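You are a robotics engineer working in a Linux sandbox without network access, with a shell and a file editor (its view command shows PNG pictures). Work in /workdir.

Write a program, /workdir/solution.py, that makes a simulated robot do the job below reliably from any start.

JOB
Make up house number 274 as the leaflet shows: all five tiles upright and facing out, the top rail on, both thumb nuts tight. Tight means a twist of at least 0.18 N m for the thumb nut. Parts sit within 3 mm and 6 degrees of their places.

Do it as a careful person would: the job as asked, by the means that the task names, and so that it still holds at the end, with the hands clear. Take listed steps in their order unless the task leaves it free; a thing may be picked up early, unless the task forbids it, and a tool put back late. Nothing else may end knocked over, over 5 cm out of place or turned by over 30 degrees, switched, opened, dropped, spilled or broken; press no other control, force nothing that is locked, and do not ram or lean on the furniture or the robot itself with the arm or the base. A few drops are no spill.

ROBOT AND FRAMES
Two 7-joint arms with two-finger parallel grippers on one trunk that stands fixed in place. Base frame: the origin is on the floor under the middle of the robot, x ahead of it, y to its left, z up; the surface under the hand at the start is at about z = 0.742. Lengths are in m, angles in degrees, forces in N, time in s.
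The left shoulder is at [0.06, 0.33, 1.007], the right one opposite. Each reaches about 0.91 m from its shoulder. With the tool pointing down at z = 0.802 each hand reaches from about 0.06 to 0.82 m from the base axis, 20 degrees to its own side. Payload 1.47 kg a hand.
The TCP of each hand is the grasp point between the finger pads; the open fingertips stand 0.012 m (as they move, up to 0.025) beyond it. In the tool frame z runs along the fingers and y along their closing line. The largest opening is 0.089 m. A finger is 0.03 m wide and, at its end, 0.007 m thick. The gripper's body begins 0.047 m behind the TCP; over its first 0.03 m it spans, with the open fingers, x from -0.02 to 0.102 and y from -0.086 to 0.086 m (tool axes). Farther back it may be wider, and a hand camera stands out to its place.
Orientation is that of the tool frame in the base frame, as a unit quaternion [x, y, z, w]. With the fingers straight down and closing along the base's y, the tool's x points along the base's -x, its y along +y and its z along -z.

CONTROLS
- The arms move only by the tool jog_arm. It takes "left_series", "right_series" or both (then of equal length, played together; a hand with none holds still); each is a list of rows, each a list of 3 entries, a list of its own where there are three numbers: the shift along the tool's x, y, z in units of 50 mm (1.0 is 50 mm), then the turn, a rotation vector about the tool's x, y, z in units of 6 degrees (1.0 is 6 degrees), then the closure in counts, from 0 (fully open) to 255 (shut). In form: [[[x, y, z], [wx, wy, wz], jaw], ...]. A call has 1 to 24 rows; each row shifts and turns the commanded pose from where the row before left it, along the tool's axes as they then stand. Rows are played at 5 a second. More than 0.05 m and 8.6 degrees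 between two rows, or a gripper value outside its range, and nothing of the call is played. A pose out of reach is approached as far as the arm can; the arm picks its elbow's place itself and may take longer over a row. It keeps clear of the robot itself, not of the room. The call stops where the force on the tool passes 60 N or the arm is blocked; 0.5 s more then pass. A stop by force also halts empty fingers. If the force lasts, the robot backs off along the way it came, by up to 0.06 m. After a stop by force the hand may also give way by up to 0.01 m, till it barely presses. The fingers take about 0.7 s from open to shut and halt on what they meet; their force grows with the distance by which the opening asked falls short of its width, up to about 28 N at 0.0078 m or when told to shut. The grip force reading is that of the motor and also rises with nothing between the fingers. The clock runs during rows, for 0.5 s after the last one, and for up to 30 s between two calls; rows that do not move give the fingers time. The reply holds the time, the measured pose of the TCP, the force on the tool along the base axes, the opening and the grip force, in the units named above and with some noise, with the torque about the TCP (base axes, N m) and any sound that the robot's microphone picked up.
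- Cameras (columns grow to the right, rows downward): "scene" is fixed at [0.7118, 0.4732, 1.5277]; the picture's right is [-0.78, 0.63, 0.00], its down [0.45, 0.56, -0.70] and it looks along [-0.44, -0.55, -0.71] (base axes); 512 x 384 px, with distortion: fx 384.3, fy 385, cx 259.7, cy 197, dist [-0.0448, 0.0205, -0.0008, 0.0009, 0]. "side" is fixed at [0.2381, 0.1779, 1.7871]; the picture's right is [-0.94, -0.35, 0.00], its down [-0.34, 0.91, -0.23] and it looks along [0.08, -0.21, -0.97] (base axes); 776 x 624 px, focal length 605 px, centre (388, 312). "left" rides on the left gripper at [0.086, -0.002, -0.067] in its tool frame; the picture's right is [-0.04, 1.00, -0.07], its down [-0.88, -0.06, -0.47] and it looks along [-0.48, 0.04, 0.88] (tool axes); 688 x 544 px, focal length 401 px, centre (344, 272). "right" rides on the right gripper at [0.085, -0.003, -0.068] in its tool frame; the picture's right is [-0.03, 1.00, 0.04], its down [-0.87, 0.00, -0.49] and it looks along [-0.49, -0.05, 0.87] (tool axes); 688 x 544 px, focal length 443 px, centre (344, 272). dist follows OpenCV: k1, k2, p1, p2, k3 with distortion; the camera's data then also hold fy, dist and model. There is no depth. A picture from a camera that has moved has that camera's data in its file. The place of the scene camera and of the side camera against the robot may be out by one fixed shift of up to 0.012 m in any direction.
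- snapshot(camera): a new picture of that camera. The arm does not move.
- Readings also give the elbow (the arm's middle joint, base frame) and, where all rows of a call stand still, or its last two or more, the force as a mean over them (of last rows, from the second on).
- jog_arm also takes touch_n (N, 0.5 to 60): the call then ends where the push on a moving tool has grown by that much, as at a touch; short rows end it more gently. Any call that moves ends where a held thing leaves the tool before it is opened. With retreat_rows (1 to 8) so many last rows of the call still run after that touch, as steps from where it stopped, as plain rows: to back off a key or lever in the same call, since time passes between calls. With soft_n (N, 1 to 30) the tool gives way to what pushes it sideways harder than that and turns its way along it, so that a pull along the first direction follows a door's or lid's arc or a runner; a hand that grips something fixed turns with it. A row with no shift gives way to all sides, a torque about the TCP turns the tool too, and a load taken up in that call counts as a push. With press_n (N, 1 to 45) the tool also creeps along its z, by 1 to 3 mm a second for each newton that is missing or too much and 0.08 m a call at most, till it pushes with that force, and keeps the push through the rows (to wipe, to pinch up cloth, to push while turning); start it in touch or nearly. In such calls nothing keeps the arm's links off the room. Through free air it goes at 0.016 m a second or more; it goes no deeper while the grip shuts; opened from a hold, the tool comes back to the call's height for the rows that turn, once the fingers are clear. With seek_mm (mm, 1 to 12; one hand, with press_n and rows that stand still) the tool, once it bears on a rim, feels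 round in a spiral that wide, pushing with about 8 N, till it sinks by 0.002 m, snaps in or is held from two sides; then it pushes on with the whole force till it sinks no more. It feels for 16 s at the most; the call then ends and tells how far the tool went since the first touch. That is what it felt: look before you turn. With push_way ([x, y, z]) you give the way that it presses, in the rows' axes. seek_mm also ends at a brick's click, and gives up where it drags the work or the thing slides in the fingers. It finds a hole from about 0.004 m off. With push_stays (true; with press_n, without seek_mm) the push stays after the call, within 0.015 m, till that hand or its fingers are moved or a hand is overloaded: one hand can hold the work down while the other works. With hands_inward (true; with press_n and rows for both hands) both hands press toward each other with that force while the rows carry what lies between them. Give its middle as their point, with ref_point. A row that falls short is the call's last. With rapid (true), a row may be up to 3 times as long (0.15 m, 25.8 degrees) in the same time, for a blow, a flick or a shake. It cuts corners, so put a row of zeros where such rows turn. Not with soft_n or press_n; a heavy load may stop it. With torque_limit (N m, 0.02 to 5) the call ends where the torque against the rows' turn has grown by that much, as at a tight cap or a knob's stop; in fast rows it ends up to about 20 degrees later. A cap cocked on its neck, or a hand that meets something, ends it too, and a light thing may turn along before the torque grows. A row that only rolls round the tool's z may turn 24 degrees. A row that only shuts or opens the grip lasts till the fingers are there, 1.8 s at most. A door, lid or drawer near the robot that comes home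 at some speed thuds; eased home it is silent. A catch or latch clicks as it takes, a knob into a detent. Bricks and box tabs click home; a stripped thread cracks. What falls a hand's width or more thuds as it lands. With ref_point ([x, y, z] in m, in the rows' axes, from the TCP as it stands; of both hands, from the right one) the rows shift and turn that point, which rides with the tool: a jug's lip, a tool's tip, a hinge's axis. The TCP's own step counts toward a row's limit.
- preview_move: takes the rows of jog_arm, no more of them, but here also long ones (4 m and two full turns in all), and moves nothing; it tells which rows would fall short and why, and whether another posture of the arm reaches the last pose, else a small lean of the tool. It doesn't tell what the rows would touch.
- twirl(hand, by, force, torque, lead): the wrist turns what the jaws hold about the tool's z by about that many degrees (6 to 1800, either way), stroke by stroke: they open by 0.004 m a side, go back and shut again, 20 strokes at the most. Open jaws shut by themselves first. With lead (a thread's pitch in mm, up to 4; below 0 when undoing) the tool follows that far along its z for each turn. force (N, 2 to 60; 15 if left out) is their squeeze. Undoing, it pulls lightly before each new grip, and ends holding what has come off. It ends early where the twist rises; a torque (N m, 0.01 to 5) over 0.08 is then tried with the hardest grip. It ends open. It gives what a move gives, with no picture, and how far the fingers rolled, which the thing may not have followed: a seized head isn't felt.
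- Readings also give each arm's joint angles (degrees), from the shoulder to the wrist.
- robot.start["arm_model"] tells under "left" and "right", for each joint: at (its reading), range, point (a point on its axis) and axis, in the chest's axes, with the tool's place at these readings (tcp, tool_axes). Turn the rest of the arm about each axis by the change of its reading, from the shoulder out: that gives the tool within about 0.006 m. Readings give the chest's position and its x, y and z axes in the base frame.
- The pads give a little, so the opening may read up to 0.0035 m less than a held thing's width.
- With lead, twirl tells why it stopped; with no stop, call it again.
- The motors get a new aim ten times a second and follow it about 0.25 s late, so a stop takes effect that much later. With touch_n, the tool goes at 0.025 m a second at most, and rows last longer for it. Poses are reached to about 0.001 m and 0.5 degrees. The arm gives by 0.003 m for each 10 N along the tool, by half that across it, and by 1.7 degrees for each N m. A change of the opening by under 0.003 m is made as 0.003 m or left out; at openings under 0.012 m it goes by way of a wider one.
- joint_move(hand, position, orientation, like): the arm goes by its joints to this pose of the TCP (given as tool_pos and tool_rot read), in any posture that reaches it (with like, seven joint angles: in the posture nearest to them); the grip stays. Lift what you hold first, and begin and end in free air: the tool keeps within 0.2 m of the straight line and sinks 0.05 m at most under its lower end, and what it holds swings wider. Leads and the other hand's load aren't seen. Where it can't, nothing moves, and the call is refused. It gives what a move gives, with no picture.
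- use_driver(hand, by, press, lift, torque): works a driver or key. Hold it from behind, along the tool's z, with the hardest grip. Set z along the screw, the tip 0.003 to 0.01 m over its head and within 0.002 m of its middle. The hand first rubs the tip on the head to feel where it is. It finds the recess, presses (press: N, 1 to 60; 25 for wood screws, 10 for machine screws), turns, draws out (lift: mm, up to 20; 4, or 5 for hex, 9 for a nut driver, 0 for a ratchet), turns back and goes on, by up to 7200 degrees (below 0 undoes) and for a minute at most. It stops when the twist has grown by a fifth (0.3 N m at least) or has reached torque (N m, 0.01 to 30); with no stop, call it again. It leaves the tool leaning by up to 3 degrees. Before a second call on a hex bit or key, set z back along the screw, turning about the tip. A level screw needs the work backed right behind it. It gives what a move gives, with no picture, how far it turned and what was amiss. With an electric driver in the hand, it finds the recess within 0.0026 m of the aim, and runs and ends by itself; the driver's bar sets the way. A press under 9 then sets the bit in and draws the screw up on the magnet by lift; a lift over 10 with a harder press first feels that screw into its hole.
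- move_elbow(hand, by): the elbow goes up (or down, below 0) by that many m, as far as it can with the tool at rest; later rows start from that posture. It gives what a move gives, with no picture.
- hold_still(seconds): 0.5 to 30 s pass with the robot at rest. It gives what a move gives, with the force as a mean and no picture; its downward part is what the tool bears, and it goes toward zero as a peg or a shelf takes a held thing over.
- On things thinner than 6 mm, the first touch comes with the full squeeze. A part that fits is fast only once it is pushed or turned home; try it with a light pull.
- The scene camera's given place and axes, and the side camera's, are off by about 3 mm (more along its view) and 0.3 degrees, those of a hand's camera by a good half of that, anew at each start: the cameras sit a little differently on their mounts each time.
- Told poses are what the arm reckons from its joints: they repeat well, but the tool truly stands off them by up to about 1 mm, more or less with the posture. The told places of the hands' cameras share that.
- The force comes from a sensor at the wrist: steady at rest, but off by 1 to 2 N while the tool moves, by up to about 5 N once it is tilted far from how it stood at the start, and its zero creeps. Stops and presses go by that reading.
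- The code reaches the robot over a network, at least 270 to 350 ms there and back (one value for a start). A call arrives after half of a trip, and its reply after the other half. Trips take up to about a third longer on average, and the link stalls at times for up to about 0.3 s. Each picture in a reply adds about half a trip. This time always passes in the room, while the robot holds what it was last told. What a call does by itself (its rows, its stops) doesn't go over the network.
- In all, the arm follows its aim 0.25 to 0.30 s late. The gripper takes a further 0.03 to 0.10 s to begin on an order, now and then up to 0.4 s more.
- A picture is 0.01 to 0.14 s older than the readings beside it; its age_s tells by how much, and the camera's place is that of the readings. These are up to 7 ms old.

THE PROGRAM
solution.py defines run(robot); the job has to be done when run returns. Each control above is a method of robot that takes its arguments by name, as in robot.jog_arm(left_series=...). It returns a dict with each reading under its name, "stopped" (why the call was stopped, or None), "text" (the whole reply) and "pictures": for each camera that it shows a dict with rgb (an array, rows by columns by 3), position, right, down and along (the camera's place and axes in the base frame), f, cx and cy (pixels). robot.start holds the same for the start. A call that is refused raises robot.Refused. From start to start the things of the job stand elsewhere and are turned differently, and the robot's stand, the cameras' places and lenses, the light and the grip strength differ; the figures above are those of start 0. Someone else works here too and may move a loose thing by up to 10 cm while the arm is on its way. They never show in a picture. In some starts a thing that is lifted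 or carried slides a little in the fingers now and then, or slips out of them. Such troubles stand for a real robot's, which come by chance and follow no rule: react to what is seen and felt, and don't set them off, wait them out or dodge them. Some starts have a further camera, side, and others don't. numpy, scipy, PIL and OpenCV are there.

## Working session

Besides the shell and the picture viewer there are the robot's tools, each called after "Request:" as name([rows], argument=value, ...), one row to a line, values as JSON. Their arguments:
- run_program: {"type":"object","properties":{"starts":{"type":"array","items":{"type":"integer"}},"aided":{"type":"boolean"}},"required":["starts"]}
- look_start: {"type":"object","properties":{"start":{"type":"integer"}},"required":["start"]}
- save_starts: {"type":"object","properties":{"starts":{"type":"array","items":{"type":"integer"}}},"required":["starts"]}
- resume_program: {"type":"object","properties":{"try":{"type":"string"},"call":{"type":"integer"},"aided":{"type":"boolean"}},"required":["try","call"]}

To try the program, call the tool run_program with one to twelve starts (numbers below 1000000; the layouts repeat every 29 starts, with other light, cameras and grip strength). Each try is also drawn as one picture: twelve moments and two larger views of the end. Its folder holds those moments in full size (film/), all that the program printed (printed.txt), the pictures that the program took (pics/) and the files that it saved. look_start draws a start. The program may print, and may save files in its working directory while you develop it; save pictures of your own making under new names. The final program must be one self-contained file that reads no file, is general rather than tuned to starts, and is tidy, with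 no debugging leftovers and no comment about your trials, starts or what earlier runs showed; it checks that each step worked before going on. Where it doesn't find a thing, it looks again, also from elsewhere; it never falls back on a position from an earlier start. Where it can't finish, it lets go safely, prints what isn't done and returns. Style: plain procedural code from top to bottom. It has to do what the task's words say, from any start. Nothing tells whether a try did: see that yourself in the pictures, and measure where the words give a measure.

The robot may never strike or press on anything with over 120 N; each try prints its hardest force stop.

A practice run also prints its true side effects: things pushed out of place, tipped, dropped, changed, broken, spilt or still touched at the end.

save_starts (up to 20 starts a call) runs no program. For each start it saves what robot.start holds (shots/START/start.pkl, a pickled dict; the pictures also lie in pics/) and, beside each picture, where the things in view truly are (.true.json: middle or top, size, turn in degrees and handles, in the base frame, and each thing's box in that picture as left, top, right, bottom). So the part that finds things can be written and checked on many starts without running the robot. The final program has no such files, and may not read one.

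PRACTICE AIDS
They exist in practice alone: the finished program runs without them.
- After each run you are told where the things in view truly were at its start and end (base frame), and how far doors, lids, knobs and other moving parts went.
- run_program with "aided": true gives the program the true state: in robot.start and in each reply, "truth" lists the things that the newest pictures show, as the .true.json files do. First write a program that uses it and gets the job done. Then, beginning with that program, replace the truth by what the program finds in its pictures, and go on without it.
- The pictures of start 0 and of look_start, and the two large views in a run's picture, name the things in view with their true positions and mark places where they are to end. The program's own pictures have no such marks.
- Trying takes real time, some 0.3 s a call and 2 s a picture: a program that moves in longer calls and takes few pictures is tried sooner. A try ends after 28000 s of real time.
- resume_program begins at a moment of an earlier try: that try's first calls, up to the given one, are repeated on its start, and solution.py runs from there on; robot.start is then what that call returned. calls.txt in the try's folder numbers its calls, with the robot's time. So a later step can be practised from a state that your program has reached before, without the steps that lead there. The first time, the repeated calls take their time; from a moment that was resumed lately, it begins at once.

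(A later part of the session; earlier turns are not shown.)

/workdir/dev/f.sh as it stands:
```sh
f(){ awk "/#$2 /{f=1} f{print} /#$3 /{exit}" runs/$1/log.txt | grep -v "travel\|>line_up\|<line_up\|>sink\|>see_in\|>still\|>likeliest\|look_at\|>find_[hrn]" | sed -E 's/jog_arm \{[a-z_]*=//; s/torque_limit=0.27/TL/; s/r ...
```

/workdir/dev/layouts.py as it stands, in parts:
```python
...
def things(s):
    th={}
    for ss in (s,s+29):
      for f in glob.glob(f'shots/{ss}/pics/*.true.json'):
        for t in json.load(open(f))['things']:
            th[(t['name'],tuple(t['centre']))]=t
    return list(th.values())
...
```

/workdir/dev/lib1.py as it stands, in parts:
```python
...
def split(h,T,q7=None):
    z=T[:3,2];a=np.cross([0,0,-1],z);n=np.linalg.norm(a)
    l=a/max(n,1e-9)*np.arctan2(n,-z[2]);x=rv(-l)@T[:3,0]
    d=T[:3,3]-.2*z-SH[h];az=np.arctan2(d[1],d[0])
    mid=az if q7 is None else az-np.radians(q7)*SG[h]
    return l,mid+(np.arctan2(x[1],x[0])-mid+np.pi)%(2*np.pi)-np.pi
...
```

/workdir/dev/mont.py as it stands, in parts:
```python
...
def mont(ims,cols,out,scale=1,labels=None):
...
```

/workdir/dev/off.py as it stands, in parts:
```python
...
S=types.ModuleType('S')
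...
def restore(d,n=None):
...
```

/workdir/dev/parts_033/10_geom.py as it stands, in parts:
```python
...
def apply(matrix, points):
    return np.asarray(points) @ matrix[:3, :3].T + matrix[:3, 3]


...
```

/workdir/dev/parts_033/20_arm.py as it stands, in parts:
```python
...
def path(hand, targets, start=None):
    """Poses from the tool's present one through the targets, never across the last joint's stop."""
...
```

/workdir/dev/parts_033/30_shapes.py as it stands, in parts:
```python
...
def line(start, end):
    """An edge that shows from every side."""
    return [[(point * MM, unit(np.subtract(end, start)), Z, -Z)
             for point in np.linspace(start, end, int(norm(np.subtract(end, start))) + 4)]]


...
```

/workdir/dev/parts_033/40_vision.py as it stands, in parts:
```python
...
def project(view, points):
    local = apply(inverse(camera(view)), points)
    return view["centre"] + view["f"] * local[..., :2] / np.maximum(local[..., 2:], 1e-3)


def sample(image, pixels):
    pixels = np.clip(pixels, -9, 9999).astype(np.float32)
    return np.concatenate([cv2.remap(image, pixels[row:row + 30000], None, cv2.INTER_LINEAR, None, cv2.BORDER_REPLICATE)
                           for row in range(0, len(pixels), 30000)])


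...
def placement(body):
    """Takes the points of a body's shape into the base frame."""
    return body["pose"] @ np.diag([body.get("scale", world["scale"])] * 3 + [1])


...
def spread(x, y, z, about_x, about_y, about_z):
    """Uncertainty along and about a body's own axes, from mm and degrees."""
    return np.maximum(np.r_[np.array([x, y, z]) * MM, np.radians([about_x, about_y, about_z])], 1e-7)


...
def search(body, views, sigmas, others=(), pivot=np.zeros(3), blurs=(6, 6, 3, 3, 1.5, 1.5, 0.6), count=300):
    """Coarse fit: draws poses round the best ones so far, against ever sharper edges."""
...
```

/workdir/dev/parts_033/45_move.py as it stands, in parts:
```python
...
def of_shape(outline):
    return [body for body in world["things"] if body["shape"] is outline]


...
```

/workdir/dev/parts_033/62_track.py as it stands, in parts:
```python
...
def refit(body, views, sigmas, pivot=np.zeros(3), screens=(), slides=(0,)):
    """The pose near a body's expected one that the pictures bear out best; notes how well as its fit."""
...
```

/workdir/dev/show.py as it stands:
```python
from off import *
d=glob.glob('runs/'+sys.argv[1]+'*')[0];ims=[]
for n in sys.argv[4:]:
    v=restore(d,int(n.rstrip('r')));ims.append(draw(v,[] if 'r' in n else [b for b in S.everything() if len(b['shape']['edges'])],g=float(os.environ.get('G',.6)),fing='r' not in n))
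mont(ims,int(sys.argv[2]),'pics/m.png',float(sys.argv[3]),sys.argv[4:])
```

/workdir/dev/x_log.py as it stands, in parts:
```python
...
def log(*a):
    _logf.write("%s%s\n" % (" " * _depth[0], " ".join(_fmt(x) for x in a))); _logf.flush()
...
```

```bash
cd /workdir; cat parts/50_find*; python3 dev/show.py 033_start427 3 0.75 219 221 228 231 233; source dev/f.sh; f 033_start427 214 260 200
```

```text
# ---------------------------------------------------------------- finding the parts

def warmth(view):
    """Wood, clay and brass against the grey room."""
    logs = np.log(blurred(view["rgb"].astype(np.float32), 1) + 8)
    ratio = logs[..., 0] - logs[..., 2]
    return np.clip((ratio - np.percentile(ratio, 35) - 0.1) / 0.4, 0, 2)


def darkness(view):
    """Narrow black things."""
    light = np.log(blurred(view["rgb"].astype(np.float32).mean(2), 1.5) + 4)
    size = int(view["f"] * 0.045 / (camera(view)[2, 3] - world["table"]))
    return np.clip(cv2.morphologyEx(light, cv2.MORPH_BLACKHAT, np.ones((size, size))) / 0.6, 0, 1) * (warmth(view) < 0.5)


def change(view):
    """Where a picture differs from the first one that was taken from about the same place."""
    old = min(world["first views"], key=lambda item: np.dot(gap(camera(item), camera(view)), (1, 0.01)))
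    corners = camera(view)[:3, 3] * (X + Y) + world["table"] * Z + 0.1 * spokes(4)
    warp = cv2.getPerspectiveTransform(*(np.float32(project(item, corners)) for item in (old, view)))
    before = tones(view).copy()
    cv2.warpPerspective(tones(old), warp, before.shape[1::-1], before, borderMode=cv2.BORDER_TRANSPARENT)
    ratio = blurred(np.log(tones(view) / before), 1.5)
    return np.clip(norm(ratio - 0.7 * ratio.mean(2, keepdims=True)) / 0.05 - 0.6, 0, 1)


def patches(views, feature, size, count, others=(), cell=0.003):
    """Poses on the table where an oblong (length, width, height in mm) stands out most by the feature."""
    length, width, height = np.array(size) * MM * world["scale"]
    grid = np.stack(np.meshgrid(np.arange(0.12, 1.08, cell), np.arange(-0.95, 0.65, cell), world["table"] + height,
                                indexing="ij"), -1)[:, :, 0]
    total, weight = np.zeros((2, *grid.shape[:2]), np.float32)
    for view in views:
        pixels = project(view, grid)
        seen = in_picture(view, pixels)
        seen[seen] = in_sight(view, grid[seen], others)
        steep = seen * unit(camera(view)[:3, 3] - grid)[..., 2] ** 6
        total += steep * sample(feature(view), pixels)
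        weight += steep
    plan = total / (weight + 0.02)
    reach = int(length / 2 / cell) + 8
    offsets = np.stack(np.meshgrid(*[np.arange(-reach, reach + 1) * cell] * 2, indexing="ij"), -1)
    yaws = np.arange(0, 180, 3 if length > 0.1 else 15)
    responses = []
    for yaw in yaws:
        beyond = np.abs(offsets @ turn_about(Z, yaw)[:2, :2]) - [length / 2, width / 2]
        core = beyond.max(2) <= 0
        rims = [(beyond[..., k] > 0.003) & (beyond[..., k] < 0.014) & (beyond[..., 1 - k] <= 0) for k in (0, 1)]
        responses.append(cv2.filter2D(plan, -1, core / core.sum() - sum(rim / rim.sum() for rim in rims) / 2))
    best, yaw_index = np.max(responses, 0), np.argmax(responses, 0)
    found = []
    for _ in range(count):
        if best.max() < 0.08:
            break
        at = np.unravel_index(best.argmax(), best.shape)
        found.append(pose(grid[at] - height * Z, turn_about(Z, yaws[yaw_index[at]])))
        best[(np.abs(apply(inverse(found[-1]), grid))[..., :2] < [0.7 * length, 0.7 * width + 0.005]).all(2)] = 0
    return found


def on_part(body, x, y, z):
    """The pose at a nominal place (mm) of a body."""
    return body["pose"] @ pose(np.array([x, y, z]) * MM * world["scale"])


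def half_turned(matrix):
    return matrix @ pose(rotation=turn_about(Z, 180))


def facing_robot(matrix):
    return matrix if matrix[:3, 1] @ matrix[:3, 3] > 0 else half_turned(matrix)


def fitted(outline, start, views, sigmas, **traits):
    body = {"shape": outline, "pose": start, **traits}
    views = [view for view in views if in_picture(view, project(view, start[:3, 3]), -40)]
    search(body, views, sigmas, everything())
    refine(body, views, sigmas, everything())
    middle = apply(placement(body), outline["boxes"][:1].mean(2))
    buried = outline is TILE and all(hidden(middle, camera(view)[:3, 3], everything())[0] for view in views)
    body["fit"] = 0.0 if buried else agreement(body, views, everything())
    return body


def find_frame(views):
    """Finds the stand with its frame, and from them the kit's scale and the table's height."""
    starts = patches(views, lambda view: np.minimum(2 * warmth(view) + darkness(view), 1), (360, 70, 15), 9)
    starts = [facing_robot(start) @ pose(back * Y) for start in starts for back in (0, 0.025)]
    for scales in ((0.95, 1.0, 1.05), np.arange(0.91, 1.11, 0.024)):
        trials = [fitted(FRAME, start, views, spread(14, 10, 7, 0, 0, 3), scale=scale)
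                  for start in starts for scale in scales]
        best = max(trials, key=lambda trial: trial["fit"])
        starts = [shifted(best["pose"], (TABLE - best["pose"][2, 3]) / 2 * Z)]
    world["scale"], world["table"] = best["scale"], best["pose"][2, 3]
    world["frame"] = {"shape": FRAME, "pose": best["pose"]}
    world["things"] += [world["frame"]]
    calibrate(everything(), views, (8, 5, 3, 2))
    return agreement(world["frame"], views, everything()) > 0.55


def best_places(outline, views, feature, size, count):
    """Fits a shape to the likeliest patches on the table; the best fit comes first."""
    sigmas = spread(3 + size[0] / 30, 3 + size[1] / 8, 0, 0, 0, 3)
    trials = [fitted(outline, facing_robot(start), views, sigmas)
              for start in patches(views, feature, size, count, everything())
              if gap(start, world["frame"]["pose"])[0] < 0.7]
    found = []
    for body in sorted(trials, key=lambda trial: -trial["fit"]):
        if body["fit"] > 0.52 and all(gap(body["pose"], item["pose"])[0] > 0.015 for item in found + everything()):
            found.append(body)
    return found


def find_holders(views):
    return best_places(HOLDER, views, warmth, (288, 56, 20), 5)


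def find_rails(views):
    return best_places(RAIL, views, darkness, (320, 20, 11), 3)


def find_nuts(views):
    return [body for body in best_places(NUT, views, warmth, (22, 22, 11), 8) if is_brass_ring(body, views)]


def is_brass_ring(nut, views):
    """Whether the top is evenly yellow round a darker hole, in most pictures that show it."""
    spots = apply(placement(nut), (np.vstack([7.5 * spokes(24), 0 * Z]) + 12.8 * Z) * MM)
    votes = []
    for view in views:
        if in_sight(view, spots, everything()).all():
            logs = np.log(sample(view["rgb"], project(view, spots)[None])[0] + 8.0)
            red, green, blue = np.median(logs[:-1], 0)
            votes.append(green - blue > 0.2 and red > green - 0.1 and red - logs[-1, 0] > 0.1 and logs[:-1, 0].std() < 0.2)
    return 2 * sum(votes) >= max(len(votes), 1)


def likelihood(body, near):
    return body["fit"] - 0.3 * gap(body["pose"], near)[0]


def find_dropped(outline, views, near):
    """Fits a shape in its ways of resting, on the table or on other things, where the table has changed near a pose."""
    screens = [body for body in everything() if body["shape"] is not HOLDER and body["shape"] is not FRAME]
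    trials, random = [], np.random.default_rng(0)
    for size, height, rotation in outline.get("restings", ()):
        spots = sorted(patches(views, change, size, 20, screens), key=lambda spot: gap(spot, near)[0])
        for spot, yaw, free in itertools.product(spots[:8], outline["yaws"], (0, 1)):
            start = spot @ pose((height + 12 * free) * MM * world["scale"] * Z, turn_about(Z, yaw) @ rotation)
            sigmas = spread(9, 9, 7 * free, 9 * free, 9 * free, 7).reshape(2, 3) @ np.abs(rotation)
            trials.append(fitted(outline, start, views, sigmas.ravel()))
    for sigmas in [spread(*[size] * 6) for size in (6, 4, 2)]:
        for trial in 4 * sorted(trials, key=lambda trial: -likelihood(trial, near))[:8]:
            rival = fitted(outline, trial["pose"] @ nudge(random.normal(0, sigmas)), views, sigmas)
            if rival["fit"] > trial["fit"] + 0.02:
                trial.update(rival)
    return [dict(trial, dropped=True) for trial in trials]


def find_leaflet(views):
    """Finds the leaflet that leans behind the frame, so that the hands can keep off it."""
    turns = [pose(rotation=turn_about(Z, yaw) @ turn_about(X, -LEAFLET_LEAN)) for yaw in range(-28, 29, 4)]
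    places = np.array([on_part(world["frame"], x, y, 5) @ turned
                       for x in range(-280, 281, 20) for y in range(40, 360, 10) for turned in turns])
    points, tangents = LEAFLET["edges"][::25, 0], LEAFLET["edges"][::25, 1]
    total = np.zeros(len(places))
    for view in views:
        here, there = (project(view, p @ places[:, :3, :3].transpose(0, 2, 1) + places[:, None, :3, 3])
                       for p in (points, points + MM * tangents))
        tx, ty = np.moveaxis(unit(there - here), -1, 0)
        field = sample(edge_field(view, 6), here)
        total += ((field[..., 0] * (ty * ty - tx * tx) - field[..., 1] * 2 * tx * ty) * in_picture(view, here)).sum(1)
    trials = [fitted(LEAFLET, places[total.argmax()], views, spread(20, 8, 1, 1, 0, 2), scale=scale)
              for scale in (0.92, 0.96, 1.0, 1.04, 1.08)]
    return dict(max(trials, key=lambda body: body["fit"]), shape=EASEL)


#214 snapshot {camera=left} 
<still_there True RAIL<577.9 87.5 739.2 y-35.5 t0.0@110> fit0.65
#215 1} <576.9 88.5 769.3 y-35.4 t14.8@-34> w29.2 F [0.4, 0.4, 0.1] T [-0.05, 0.06, -0.01] 
<reach_for True RAIL<577.9 87.5 739.2 y-35.5 t0.0@110> fit0.65
#216 2} <576.9 88.5 769.4 y-35.4 t14.8@-34> w20.4 F [0.3, 0.3, 0.2] T [-0.04, 0.04, -0.01] 
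#217 4} <576.3 88.0 804.3 y-35.4 t15.1@-34> w20.4 F [0.6, 0.1, -1.7] T [-0.09, -0.01, -0.02] 
<take True RAIL<577.6 87.1 774.1 y-35.5 t0.3@162> fit0.65
>deliver RAIL<577.6 87.1 774.1 y-35.5 t0.3@162> fit0.65 {hold=<-1.0 0.0 30.1 y0.0 t15.0@0> width=0.02054 opening=0.02954 steady=True cost=14.3 hand=left index=244 start=<579.5 89.7 739.0 y-35.6 t0.0@1
>set_rail RAIL<577.6 87.1 774.1 y-35.5 t0.3@162> fit0.65 {hold=<-1.0 0.0 30.1 y0.0 t15.0@0> width=0.02054 opening=0.02954 steady=True cost=14.3 hand=left index=244 start=<579.5 89.7 739.0 y-35.6 t0.0@
#218 11} <719.7 95.7 913.3 y-45.8 t14.6@-45> w20.4 F [0.4, 0.4, -1.9] T [-0.16, -0.05, -0.02] 
#219 snapshot {camera=left} 
<see_in_hand None RAIL<720.5 94.5 883.3 y-45.9 t0.4@118> fit0.64
#220 1} <720.2 96.7 907.6 y-45.7 t14.6@-45> w20.4 F [0.5, 0.3, -1.4] T [-0.14, -0.02, -0.02] 
#221 snapshot {camera=left} 
<see_in_hand None RAIL<720.9 95.4 877.8 y-45.9 t0.4@115> fit0.68
#222 2} <719.5 96.0 899.7 y-45.8 t14.7@-45> w20.4 F [0.3, 0.2, -1.7] T [-0.12, -0.06, 0.0] 
#223 11 touch_n=4} <719.3 96.4 878.9 y-45.8 t14.1@-45> w20.4 F [1.1, -0.4, 1.0] T [0.15, 0.23, -0.02] 
<sink 0.006395 RAIL<719.8 95.3 849.1 y-46.0 t0.2@6> fit0.68
#224 12 press_n=8 push_way=[-0.2557, 0.002567, 0.9667] soft_n=2} <719.7 95.8 879.0 y-45.8 t14.3@-45> w20.4 F [0.1, 0.2, 6.3] T [0.17, 0.27, 0.0] 
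#225 14 soft_n=2} <719.5 96.6 914.4 y-46.0 t18.5@-45> w20.4 F [0.3, 0.1, -1.5] T [-0.12, -0.05, -0.01] 
<set_rail None RAIL<721.6 93.9 884.7 y-46.2 t4.2@133> fit0.68
>show RAIL<721.6 93.9 884.7 y-46.2 t4.2@133> fit0.68 {hold=<-1.0 0.0 30.1 y0.0 t15.0@0> width=0.02054 opening=0.02954 steady=True cost=14.3 hand=left index=244 start=<579.5 89.7 739.0 y-35.6 t0.0@110>
#226 5} <639.6 89.6 984.0 y-20.1 t14.7@-19> w20.4 F [0.7, 0.1, -2.0] T [-0.06, -0.04, 0.0] 
#227 19} <637.4 -105.5 1074.7 y-90.4 t30.1@90> w88.8 F [-0.7, -0.3, 0.6] T [0.0, -0.09, -0.08] 
#228 snapshot {camera=right} 
<see_in_hand None RAIL<640.4 88.6 954.1 y-20.5 t3.7@-23> fit0.49
#229 19} <280.0 -479.5 1117.4 y-20.0 t0.3@169> w88.8 F [-0.1, -0.2, 0.3] T [0.02, -0.02, -0.01] 
<show None RAIL<640.3 88.5 954.1 y-20.5 t3.7@-23> fit0.49
>set_rail RAIL<640.3 88.5 954.1 y-20.5 t3.7@-23> fit0.49 {hold=<-1.0 0.0 30.1 y0.0 t15.0@0> width=0.02054 opening=0.02954 steady=True cost=14.3 hand=left index=244 start=<579.5 89.7 739.0 y-35.6 t0.0@
#230 5} <719.2 96.9 913.9 y-45.5 t18.6@-45> w20.4 F [0.3, 0.5, -1.5] T [-0.14, -0.07, -0.01] 
#231 snapshot {camera=left} 
<see_in_hand None RAIL<720.8 94.9 884.0 y-45.7 t0.2@91> fit0.66
#232 1} <718.9 96.9 906.8 y-45.7 t18.4@-44> w20.4 F [0.6, -0.1, -1.7] T [-0.09, -0.02, -0.02] 
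#233 snapshot {camera=left} 
<see_in_hand None RAIL<720.6 95.1 877.4 y-45.7 t0.1@-140> fit0.66
#234 2} <718.7 96.8 898.4 y-45.6 t18.4@-44> w20.4 F [-0.1, 0.3, -1.3] T [-0.12, -0.11, -0.01] 
#235 10 touch_n=4} <719.4 96.1 879.2 y-45.6 t18.0@-44> w20.4 F [0.4, 0.3, 1.4] T [0.09, 0.17, -0.01] 
<sink 0.007099 RAIL<721.0 94.5 849.8 y-45.7 t0.4@-61> fit0.66
#236 12 press_n=8 push_way=[-0.3164, 0.002375, 0.9486] soft_n=2} <719.5 96.0 879.2 y-45.7 t18.3@-44> w20.4 F [0.2, -0.6, 6.8] T [0.13, 0.19, 0.02] 
#237 14 soft_n=2} <719.3 96.5 913.1 y-46.2 t21.8@-44> w20.4 F [0.1, 0.0, -2.0] T [-0.1, -0.09, 0.0] 
<set_rail None RAIL<722.4 93.6 883.9 y-46.1 t3.5@142> fit0.66
>show RAIL<722.4 93.6 883.9 y-46.1 t3.5@142> fit0.66 {hold=<-1.0 0.0 30.1 y0.0 t15.0@0> width=0.02054 opening=0.02954 steady=True cost=14.3 hand=left index=244 start=<579.5 89.7 739.0 y-35.6 t0.0@110>
#238 5} <639.9 89.4 985.2 y-20.0 t14.9@-19> w20.4 F [0.4, -0.2, -2.2] T [-0.02, -0.05, 0.01] 
#239 19} <636.7 -106.2 1074.1 y-90.1 t29.8@90> w88.8 F [-0.7, -0.4, 0.6] T [0.0, -0.07, -0.08] 
#240 snapshot {camera=right} 
<see_in_hand None RAIL<645.0 87.5 953.9 y-20.1 t7.6@-19> fit0.49
#241 19} <280.9 -480.6 1116.8 y-19.8 t0.2@170> w88.8 F [-0.3, -0.2, 0.2] T [0.01, -0.06, -0.01] 
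<show None RAIL<644.9 87.4 953.9 y-20.1 t7.6@-19> fit0.49
>set_rail RAIL<644.9 87.4 953.9 y-20.1 t7.6@-19> fit0.49 {hold=<-1.0 0.0 30.1 y0.0 t15.0@0> width=0.02054 opening=0.02954 steady=True cost=14.3 hand=left index=244 start=<579.5 89.7 739.0 y-35.6 t0.0@
#242 6} <714.2 101.8 913.3 y-45.9 t22.6@-45> w20.4 F [0.7, 0.7, -2.1] T [-0.2, -0.01, -0.04] 
#243 snapshot {camera=left} 
<see_in_hand None RAIL<720.4 95.3 883.4 y-45.9 t0.5@144> fit0.67
#244 1} <714.8 101.8 907.2 y-45.9 t22.1@-45> w20.4 F [0.4, 0.3, -2.0] T [-0.15, -0.05, -0.03] 
#245 snapshot {camera=left} 
<see_in_hand None RAIL<720.6 95.2 877.0 y-45.9 t0.1@-162> fit0.60
#246 1} <715.3 101.8 899.4 y-45.9 t22.1@-45> w20.4 F [0.5, 0.1, -1.8] T [-0.1, -0.04, -0.02] 
#247 11 touch_n=4} <714.2 101.4 879.6 y-45.9 t21.5@-45> w20.4 F [1.1, -0.1, 0.6] T [0.1, 0.17, -0.05] 
<sink 0.006694 RAIL<719.9 95.0 849.4 y-46.0 t0.5@-61> fit0.60
#248 12 press_n=8 push_way=[-0.3774, 0.001682, 0.926] soft_n=2} <715.6 101.0 879.6 y-45.9 t22.0@-45> w20.4 F [0.1, -0.3, 6.8] T [0.07, 0.19, 0.02] 
#249 14 soft_n=2} <714.4 100.9 912.9 y-46.1 t25.2@-46> w20.4 F [0.2, 0.3, -1.6] T [-0.15, -0.06, -0.01] 
<set_rail None RAIL<721.2 93.0 883.3 y-46.3 t3.1@130> fit0.60
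>show RAIL<721.2 93.0 883.3 y-46.3 t3.1@130> fit0.60 {hold=<-1.0 0.0 30.1 y0.0 t15.0@0> width=0.02054 opening=0.02954 steady=True cost=14.3 hand=left index=244 start=<579.5 89.7 739.0 y-35.6 t0.0@110>
#250 6} <640.7 90.2 985.2 y-20.3 t15.2@-18> w20.4 F [0.4, 0.4, -2.3] T [-0.12, -0.1, -0.02] 
#251 19} <636.7 -106.8 1074.7 y-90.1 t29.9@90> w88.8 F [-0.8, -0.4, 0.7] T [0.02, -0.11, -0.09] 
#252 snapshot {camera=right} 
<see_in_hand None RAIL<644.4 87.9 953.2 y-20.4 t11.2@-18> fit0.53
#253 19} <280.0 -480.2 1118.0 y-20.0 t0.2@-145> w88.8 F [0.0, -0.3, 0.3] T [0.04, -0.01, -0.01] 
<show None RAIL<644.4 87.9 953.6 y-20.4 t11.2@-18> fit0.53
>set_rail RAIL<644.4 87.9 953.6 y-20.4 t11.2@-18> fit0.53 {hold=<-1.0 0.0 30.1 y0.0 t15.0@0> width=0.02054 opening=0.02954 steady=True cost=14.3 hand=left index=244 start=<579.5 89.7 739.0 y-35.6 t0.0
#254 6} <714.5 102.7 914.4 y-45.7 t26.7@-45> w20.4 F [0.7, 0.1, -2.2] T [-0.14, -0.04, -0.03] 
#255 move_elbow {hand=left by=0.2} <714.9 103.3 914.0 y-45.8 t26.5@-44> w20.4 F [0.9, 0.3, -2.4] T [-0.15, -0.01, -0.05] left hand out of reach, approached as far as the arm can: row 1
#256 snapshot {camera=left} 
<see_in_hand None RAIL<721.7 95.8 883.8 y-45.8 t0.6@157> fit0.66
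#257 1} <714.8 103.1 907.8 y-45.9 t25.9@-44> w20.4 F [0.4, 0.5, -2.1] T [-0.17, -0.06, -0.04] 
#258 1} <714.8 103.1 907.9 y-45.9 t25.9@-44> w20.4 F [0.4, 0.3, -1.9] T [-0.14, -0.06, -0.03] 
#259 snapshot {camera=left} 
<see_in_hand None RAIL<721.7 96.0 878.4 y-45.8 t0.3@-147> fit0.60
#260 2} <713.9 102.3 898.4 y-45.9 t25.9@-44> w20.4 F [0.2, 0.4, -1.9] T [-0.15, -0.08, -0.03] 
```

View /workdir/pics/m.png

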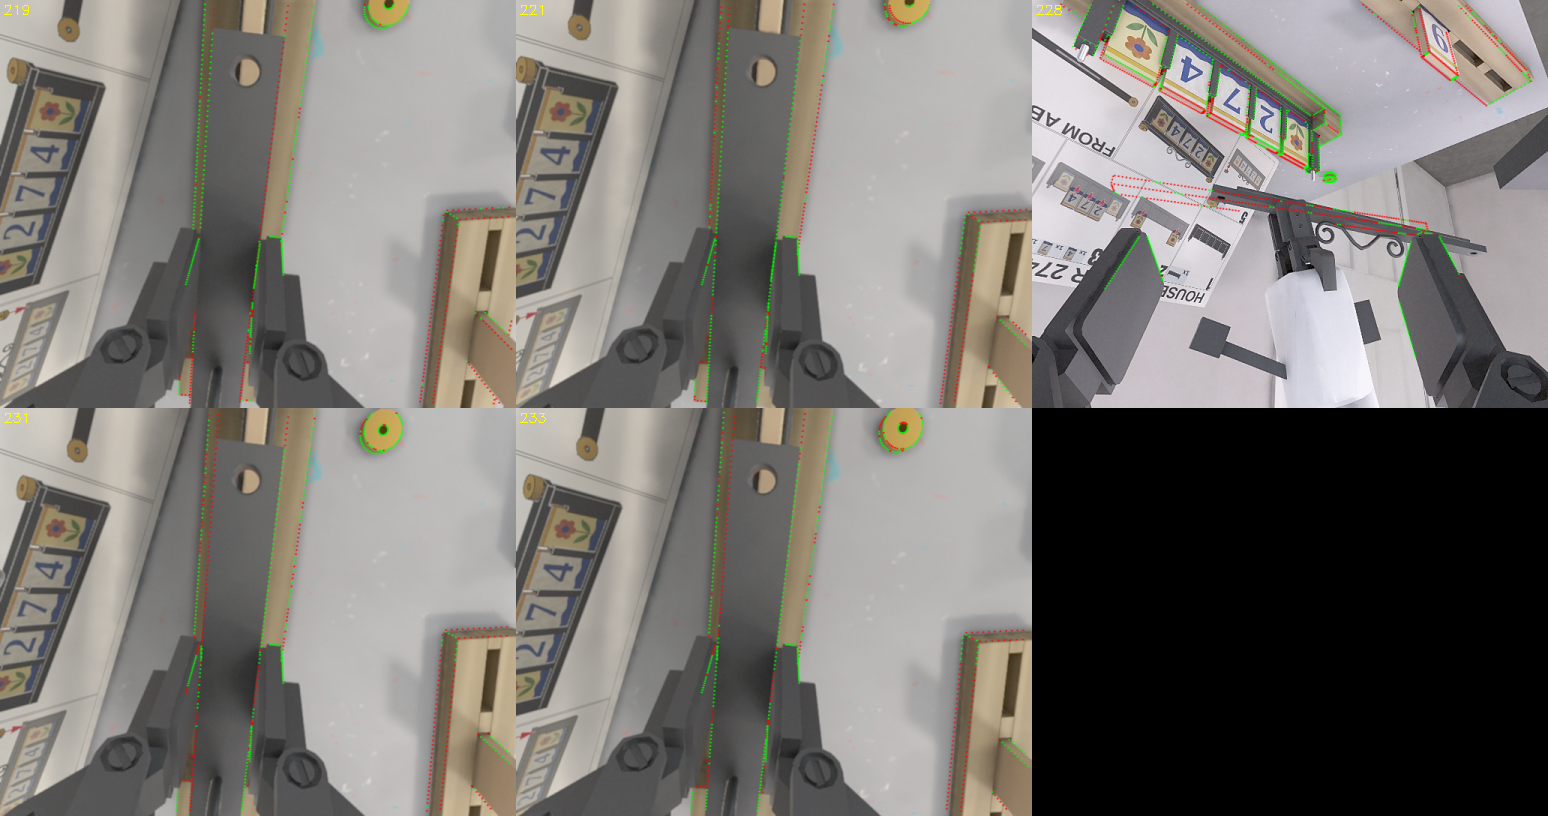

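```bash
cd /workdir; grep -n "fit_rail\|still_there\|snapshot" runs/033_start427/log.txt | awk -F: '{print}' | sed -n '/fit_rail/,$p' | head -16 | cut -c1-170; python3 - <<'P'
import sys;sys.path.insert(0,'dev')
from layouts import things
for t in things(21): 
    print(t) if 'rail' in str(t) else None
P
ls runs/033_start427 runs/033_start427/pics | head -30
```

```text
519:>fit_rail 0   [t520 r747]
524:  #204 snapshot {camera=right} 
526: >still_there RAIL<580.2 90.0 739.0 y-35.6 t0.0@110> fit0.84 [view204] 0.5   [t526 r751]
527: <still_there True RAIL<579.5 89.7 739.0 y-35.6 t0.0@110> fit0.81
541:   #210 snapshot {camera=left} 
542:   >still_there RAIL<579.5 89.7 739.0 y-35.6 t0.0@110> fit0.81 [view210]   [t545 r769]
543:   <still_there True RAIL<578.0 87.6 739.1 y-35.5 t0.0@110> fit0.59
545:   #212 snapshot {camera=left} 
546:   >still_there RAIL<578.0 87.6 739.1 y-35.5 t0.0@110> fit0.59 [view212] 0.25   [t549 r772]
547:   <still_there True RAIL<578.0 87.6 739.1 y-35.5 t0.0@110> fit0.69
549:   #214 snapshot {camera=left} 
550:   >still_there RAIL<578.0 87.6 739.1 y-35.5 t0.0@110> fit0.69 [view214] 0.25   [t552 r775]
551:   <still_there True RAIL<577.9 87.5 739.2 y-35.5 t0.0@110> fit0.65
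563:    #219 snapshot {camera=left} 
569:    #221 snapshot {camera=left} 
587:   #228 snapshot {camera=right} 
{'name': 'top rail', 'centre': [0.58, 0.09, 0.758], 'size': [0.329, 0.021, 0.038], 'yaw': -36.0, 'tilt': 0, 'foot_top_z': [0.739, 0.777], 'box': [99, 204, 217, 409]}
runs/033_start427:
calls.txt
film
film.png
log.txt
meta.pkl
pics
printed.txt
solution.py

runs/033_start427/pics:
000_left.json
000_left.png
000_right.json
000_right.png
000_scene.json
000_scene.png
000_side.json
000_side.png
014_right.json
014_right.png
017_right.json
017_right.png
019_right.json
019_right.png
022_right.json
022_right.png
026_left.json
026_left.png
028_left.json
```

```bash
cd /workdir; python3 dev/show.py 033_start427 2 0.9 204 210 212 214
```

```text
(no output)
```

View /workdir/pics/m.png

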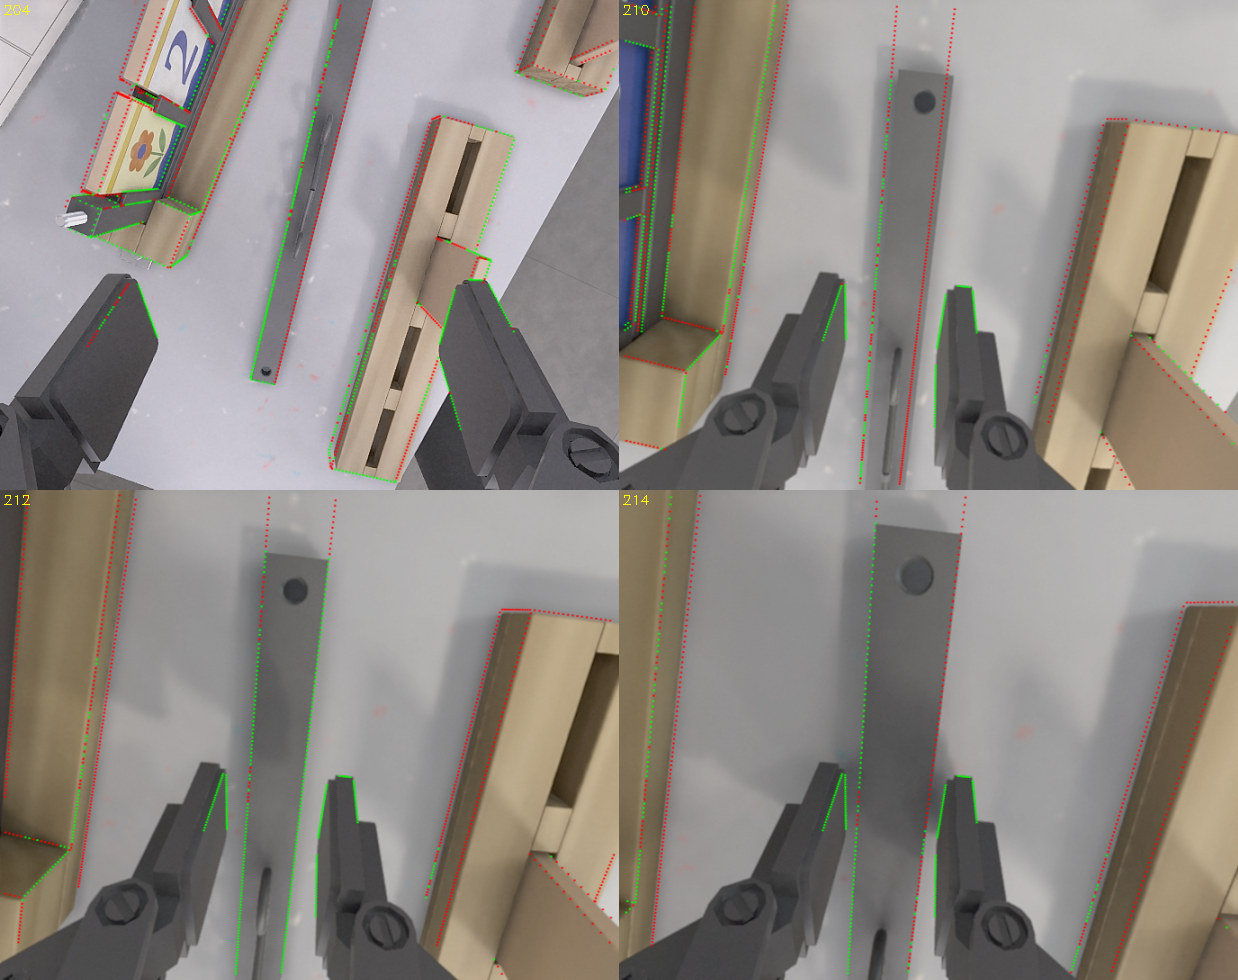

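```bash
cd /workdir; source dev/f.sh; f 033_start421 205 216 200; grep -n "snapshot" runs/033_start421/log.txt | sed -E 's/.*#([0-9]+).*/\1/' | awk '$1>205' | head -24 | tr '\n' ' '; python3 dev/show.py 033_start421 2 0.9 229r 231r
```

```text
#205 5 touch_n=6} <618.8 49.3 794.8 y-52.0 t15.1@-52> w28.3 F [0.3, 0.1, 0.1] T [-0.01, 0.05, 0.03] 
#206 snapshot {camera=left} 
<still_there True RAIL<603.4 66.5 732.6 y-52.3 t0.0@-26> fit0.87
#207 7 touch_n=6} <618.2 48.4 762.7 y-52.0 t15.0@-53> w28.3 F [0.3, 0.0, 0.3] T [0.01, 0.06, 0.03] 
#208 snapshot {camera=left} 
<still_there True RAIL<603.4 66.5 732.7 y-52.3 t0.0@-26> fit0.81
#209 1} <618.6 48.1 762.6 y-52.0 t15.0@-53> w28.3 F [0.1, 0.0, 0.4] T [0.01, 0.03, 0.03] 
<reach_for True RAIL<603.4 66.5 732.7 y-52.3 t0.0@-26> fit0.81
#210 2} <618.6 48.1 762.6 y-52.0 t15.1@-52> w19.2 F [-0.1, 0.0, 0.5] T [0.02, 0.02, 0.02] 
#211 4} <618.8 48.7 798.0 y-52.0 t15.1@-53> w19.2 F [-0.1, 0.0, -1.7] T [-0.04, -0.03, 0.04] 
<take True RAIL<604.2 67.5 768.0 y-52.3 t0.1@63> fit0.81
>deliver RAIL<604.2 67.5 768.0 y-52.3 t0.1@63> fit0.81 {hold=<24.0 0.0 30.0 y0.0 t15.0@0> width=0.01936 opening=0.02836 steady=True cost=15.53 hand=left index=246 start=<603.4 66.5 732.5 y-52.4 t0.0@-
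>set_rail RAIL<604.2 67.5 768.0 y-52.3 t0.1@63> fit0.81 {hold=<24.0 0.0 30.0 y0.0 t15.0@0> width=0.01936 opening=0.02836 steady=True cost=15.53 hand=left index=246 start=<603.4 66.5 732.5 y-52.4 t0.0@
#212 12} <619.0 49.5 922.0 y-52.0 t15.1@-52> w0.0 F [0.1, -0.4, 0.3] T [0.06, 0.03, 0.03] stopped in row 5: the held thing left the tool; 
<set_rail None RAIL<604.4 68.4 892.1 y-52.3 t0.0@-26> fit0.81
<deliver False RAIL<604.4 68.4 892.1 y-52.3 t0.0@-26> fit0.81
>put_down RAIL<604.4 68.4 892.1 y-52.3 t0.0@-26> fit0.81 {hold=<24.0 0.0 30.0 y0.0 t15.0@0> width=0.01936 opening=0.02836 steady=True cost=15.53 hand=left index=246 start=<603.4 66.5 732.5 y-52.4 t0.0
>deliver RAIL<604.4 68.4 892.1 y-52.3 t0.0@-26> fit0.81 {hold=<24.0 0.0 30.0 y0.0 t15.0@0> width=0.01936 opening=0.02836 steady=True cost=15.53 hand=left index=246 start=<603.4 66.5 732.5 y-52.4 t0.0@
<deliver False RAIL<604.4 68.4 892.1 y-52.3 t0.0@-26> fit0.81
<put_down False RAIL<604.4 68.4 892.1 y-52.3 t0.0@-26> fit0.81
#213 2} <618.9 49.4 922.0 y-52.0 t15.0@-53> w13.9 F [0.4, -0.1, 0.3] T [0.03, 0.08, 0.02] 
#214 4} <619.3 49.7 962.1 y-52.0 t15.1@-52> w13.9 F [0.4, -0.1, 0.0] T [0.03, 0.07, 0.02] 
>find_again RAIL<604.4 68.4 892.1 y-52.3 t0.0@-26> fit0.81   [t556 r813]
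#215 22} <279.7 480.6 1117.1 y20.3 t0.1@-79> w13.9 F [-0.1, 0.2, 0.3] T [-0.02, -0.02, 0.02] 
#216 joint_move {hand=right position=[0.2802, -0.48, 1.117] like=[-20, -42, 0, 126, 0, 95..7] orientation=[0.9848, -0.1736, 0, 0]} <279.6 -480.2 1117.0 y-20.0 t0.3@-73> w88.8 F [-0.1, -0.1, 0.3] T [0.
206 208 218 220 222 224 228 230 232 235 237 239 241 250 252 254 256 260 262 264 266 269 273 277 Traceback (most recent call last):
  File "/workdir/dev/show.py", line 4, in <module>
    v=restore(d,int(n.rstrip('r')));ims.append(draw(v,[] if 'r' in n else [b for b in S.everything() if len(b['shape']['edges'])],g=float(os.environ.get('G',.6)),fing='r' not in n))
  File "/workdir/dev/off.py", line 34, in restore
    M=pickle.load(open(d+'/meta.pkl','rb'));n=n or max(M);m=M[n]
                                                            ~^^^
KeyError: 229
```

View /workdir/pics/m.png

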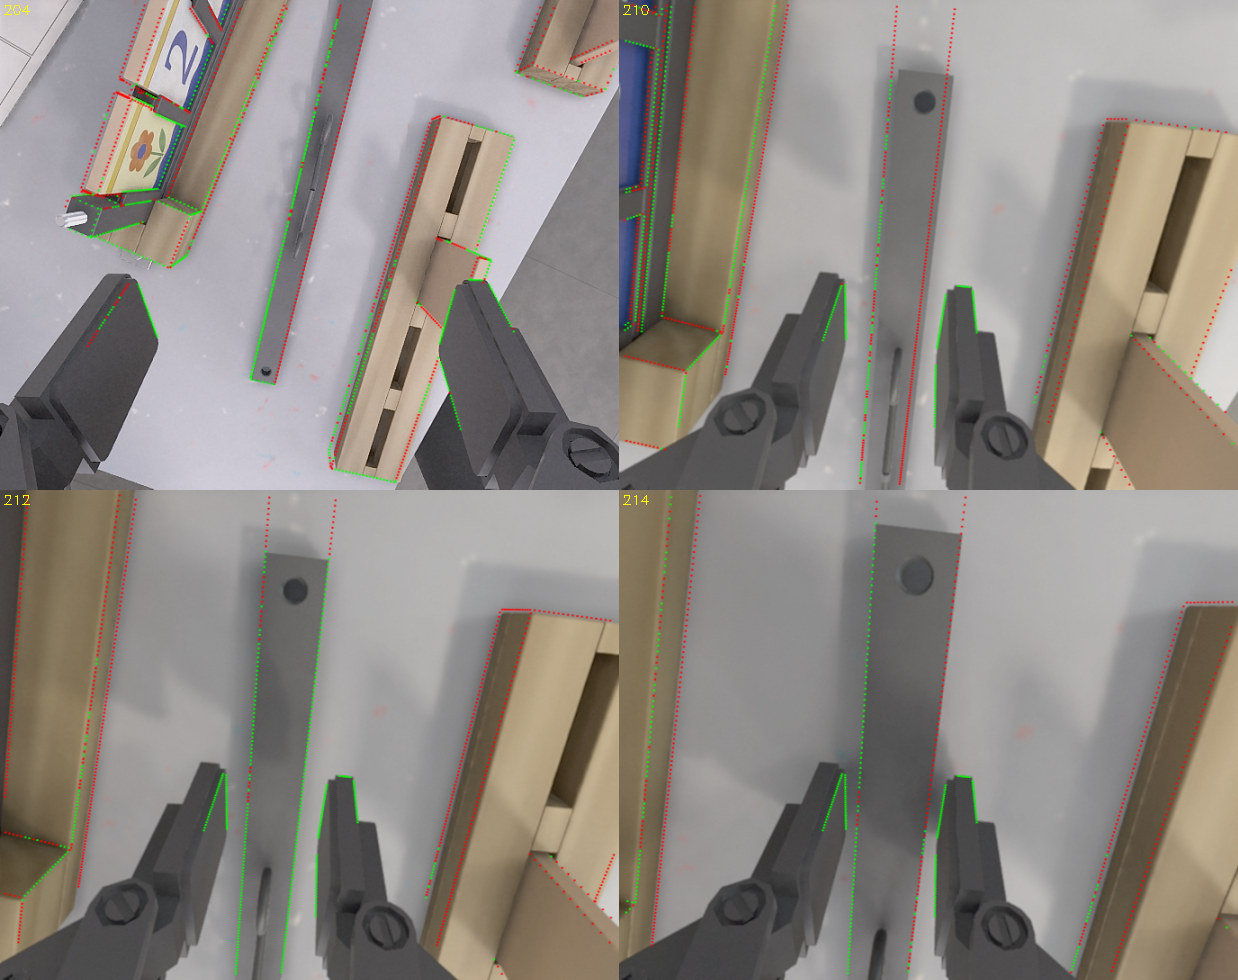

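```bash
cd /workdir; python3 dev/show.py 033_start421 2 0.9 228r 230r
```

```text
(no output)
```

View /workdir/pics/m.png

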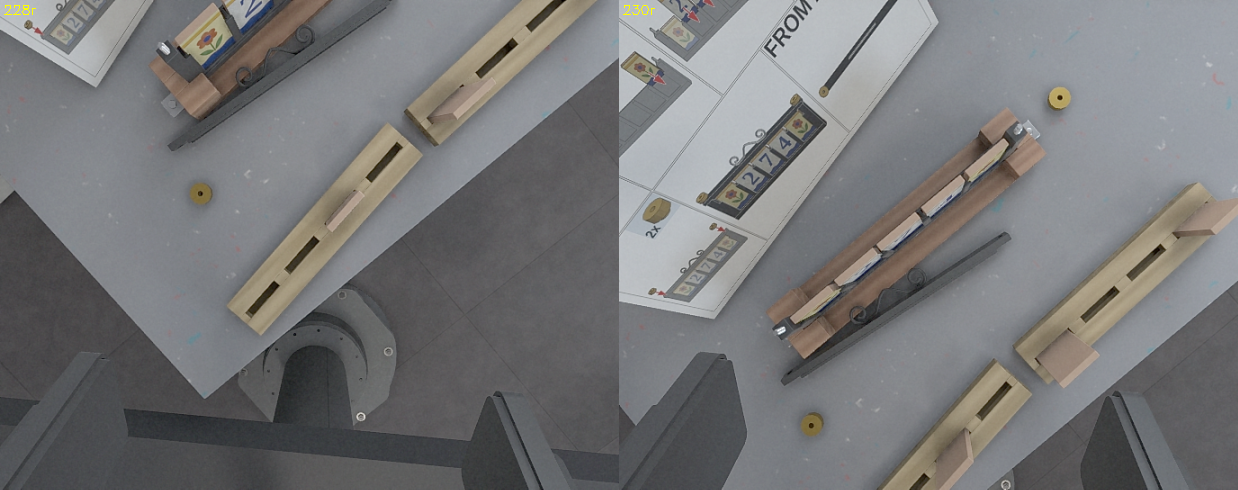

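```bash
cd /workdir
cat > dev/t28.py <<'P'
from off import *
import re
def homes(d):
    "photo numbers of is_home: (shape, result, n)"
    out=[];n=None;cur=None
    for l in open(d+'/log.txt'):
        l=l.strip();m=re.match(r'#(\d+) snapshot',l)
        if m:n=int(m[1])
        if l.startswith('<is_home'):out.append((re.search(r'([A-Z]{3,})',l)[1],l.split()[1],n))
    return out
if __name__=='__main__':
  ims=[]
  for d in sorted(glob.glob('runs/033_start*'))[:4]:
    n=[n for s,r,n in homes(d) if s=='RAIL'][-1]
    v=restore(d,n);r=S.of_shape(S.RAIL)[0]
    r['pose']=S.refit(r,[v],S.spread(1,.7,2,0,.3,.3))
    k=5
    g=np.stack(np.meshgrid(np.arange(-70,70,1/k),0,np.arange(50,-10,-1/k)),-1)[0].transpose(1,0,2)
    im=S.sample(v['rgb'],S.project(v,S.apply(S.placement(r),g*S.MM)))[...,::-1]
    im=(255*(im/255.)**.6).astype(np.uint8).copy()
    for x in range(-70,70,10):cv2.line(im,((x+70)*k,0),((x+70)*k,300),(0,0,255) if x else (255,0,0),1)
    for z in range(0,50,10):cv2.line(im,(0,(50-z)*k),(700,(50-z)*k),(0,0,255) if z else (255,0,0),1)
    ims.append(im)
  mont(ims,2,'pics/m.png',1.0)
P
python3 dev/t28.py
```

```text
(no output)
```

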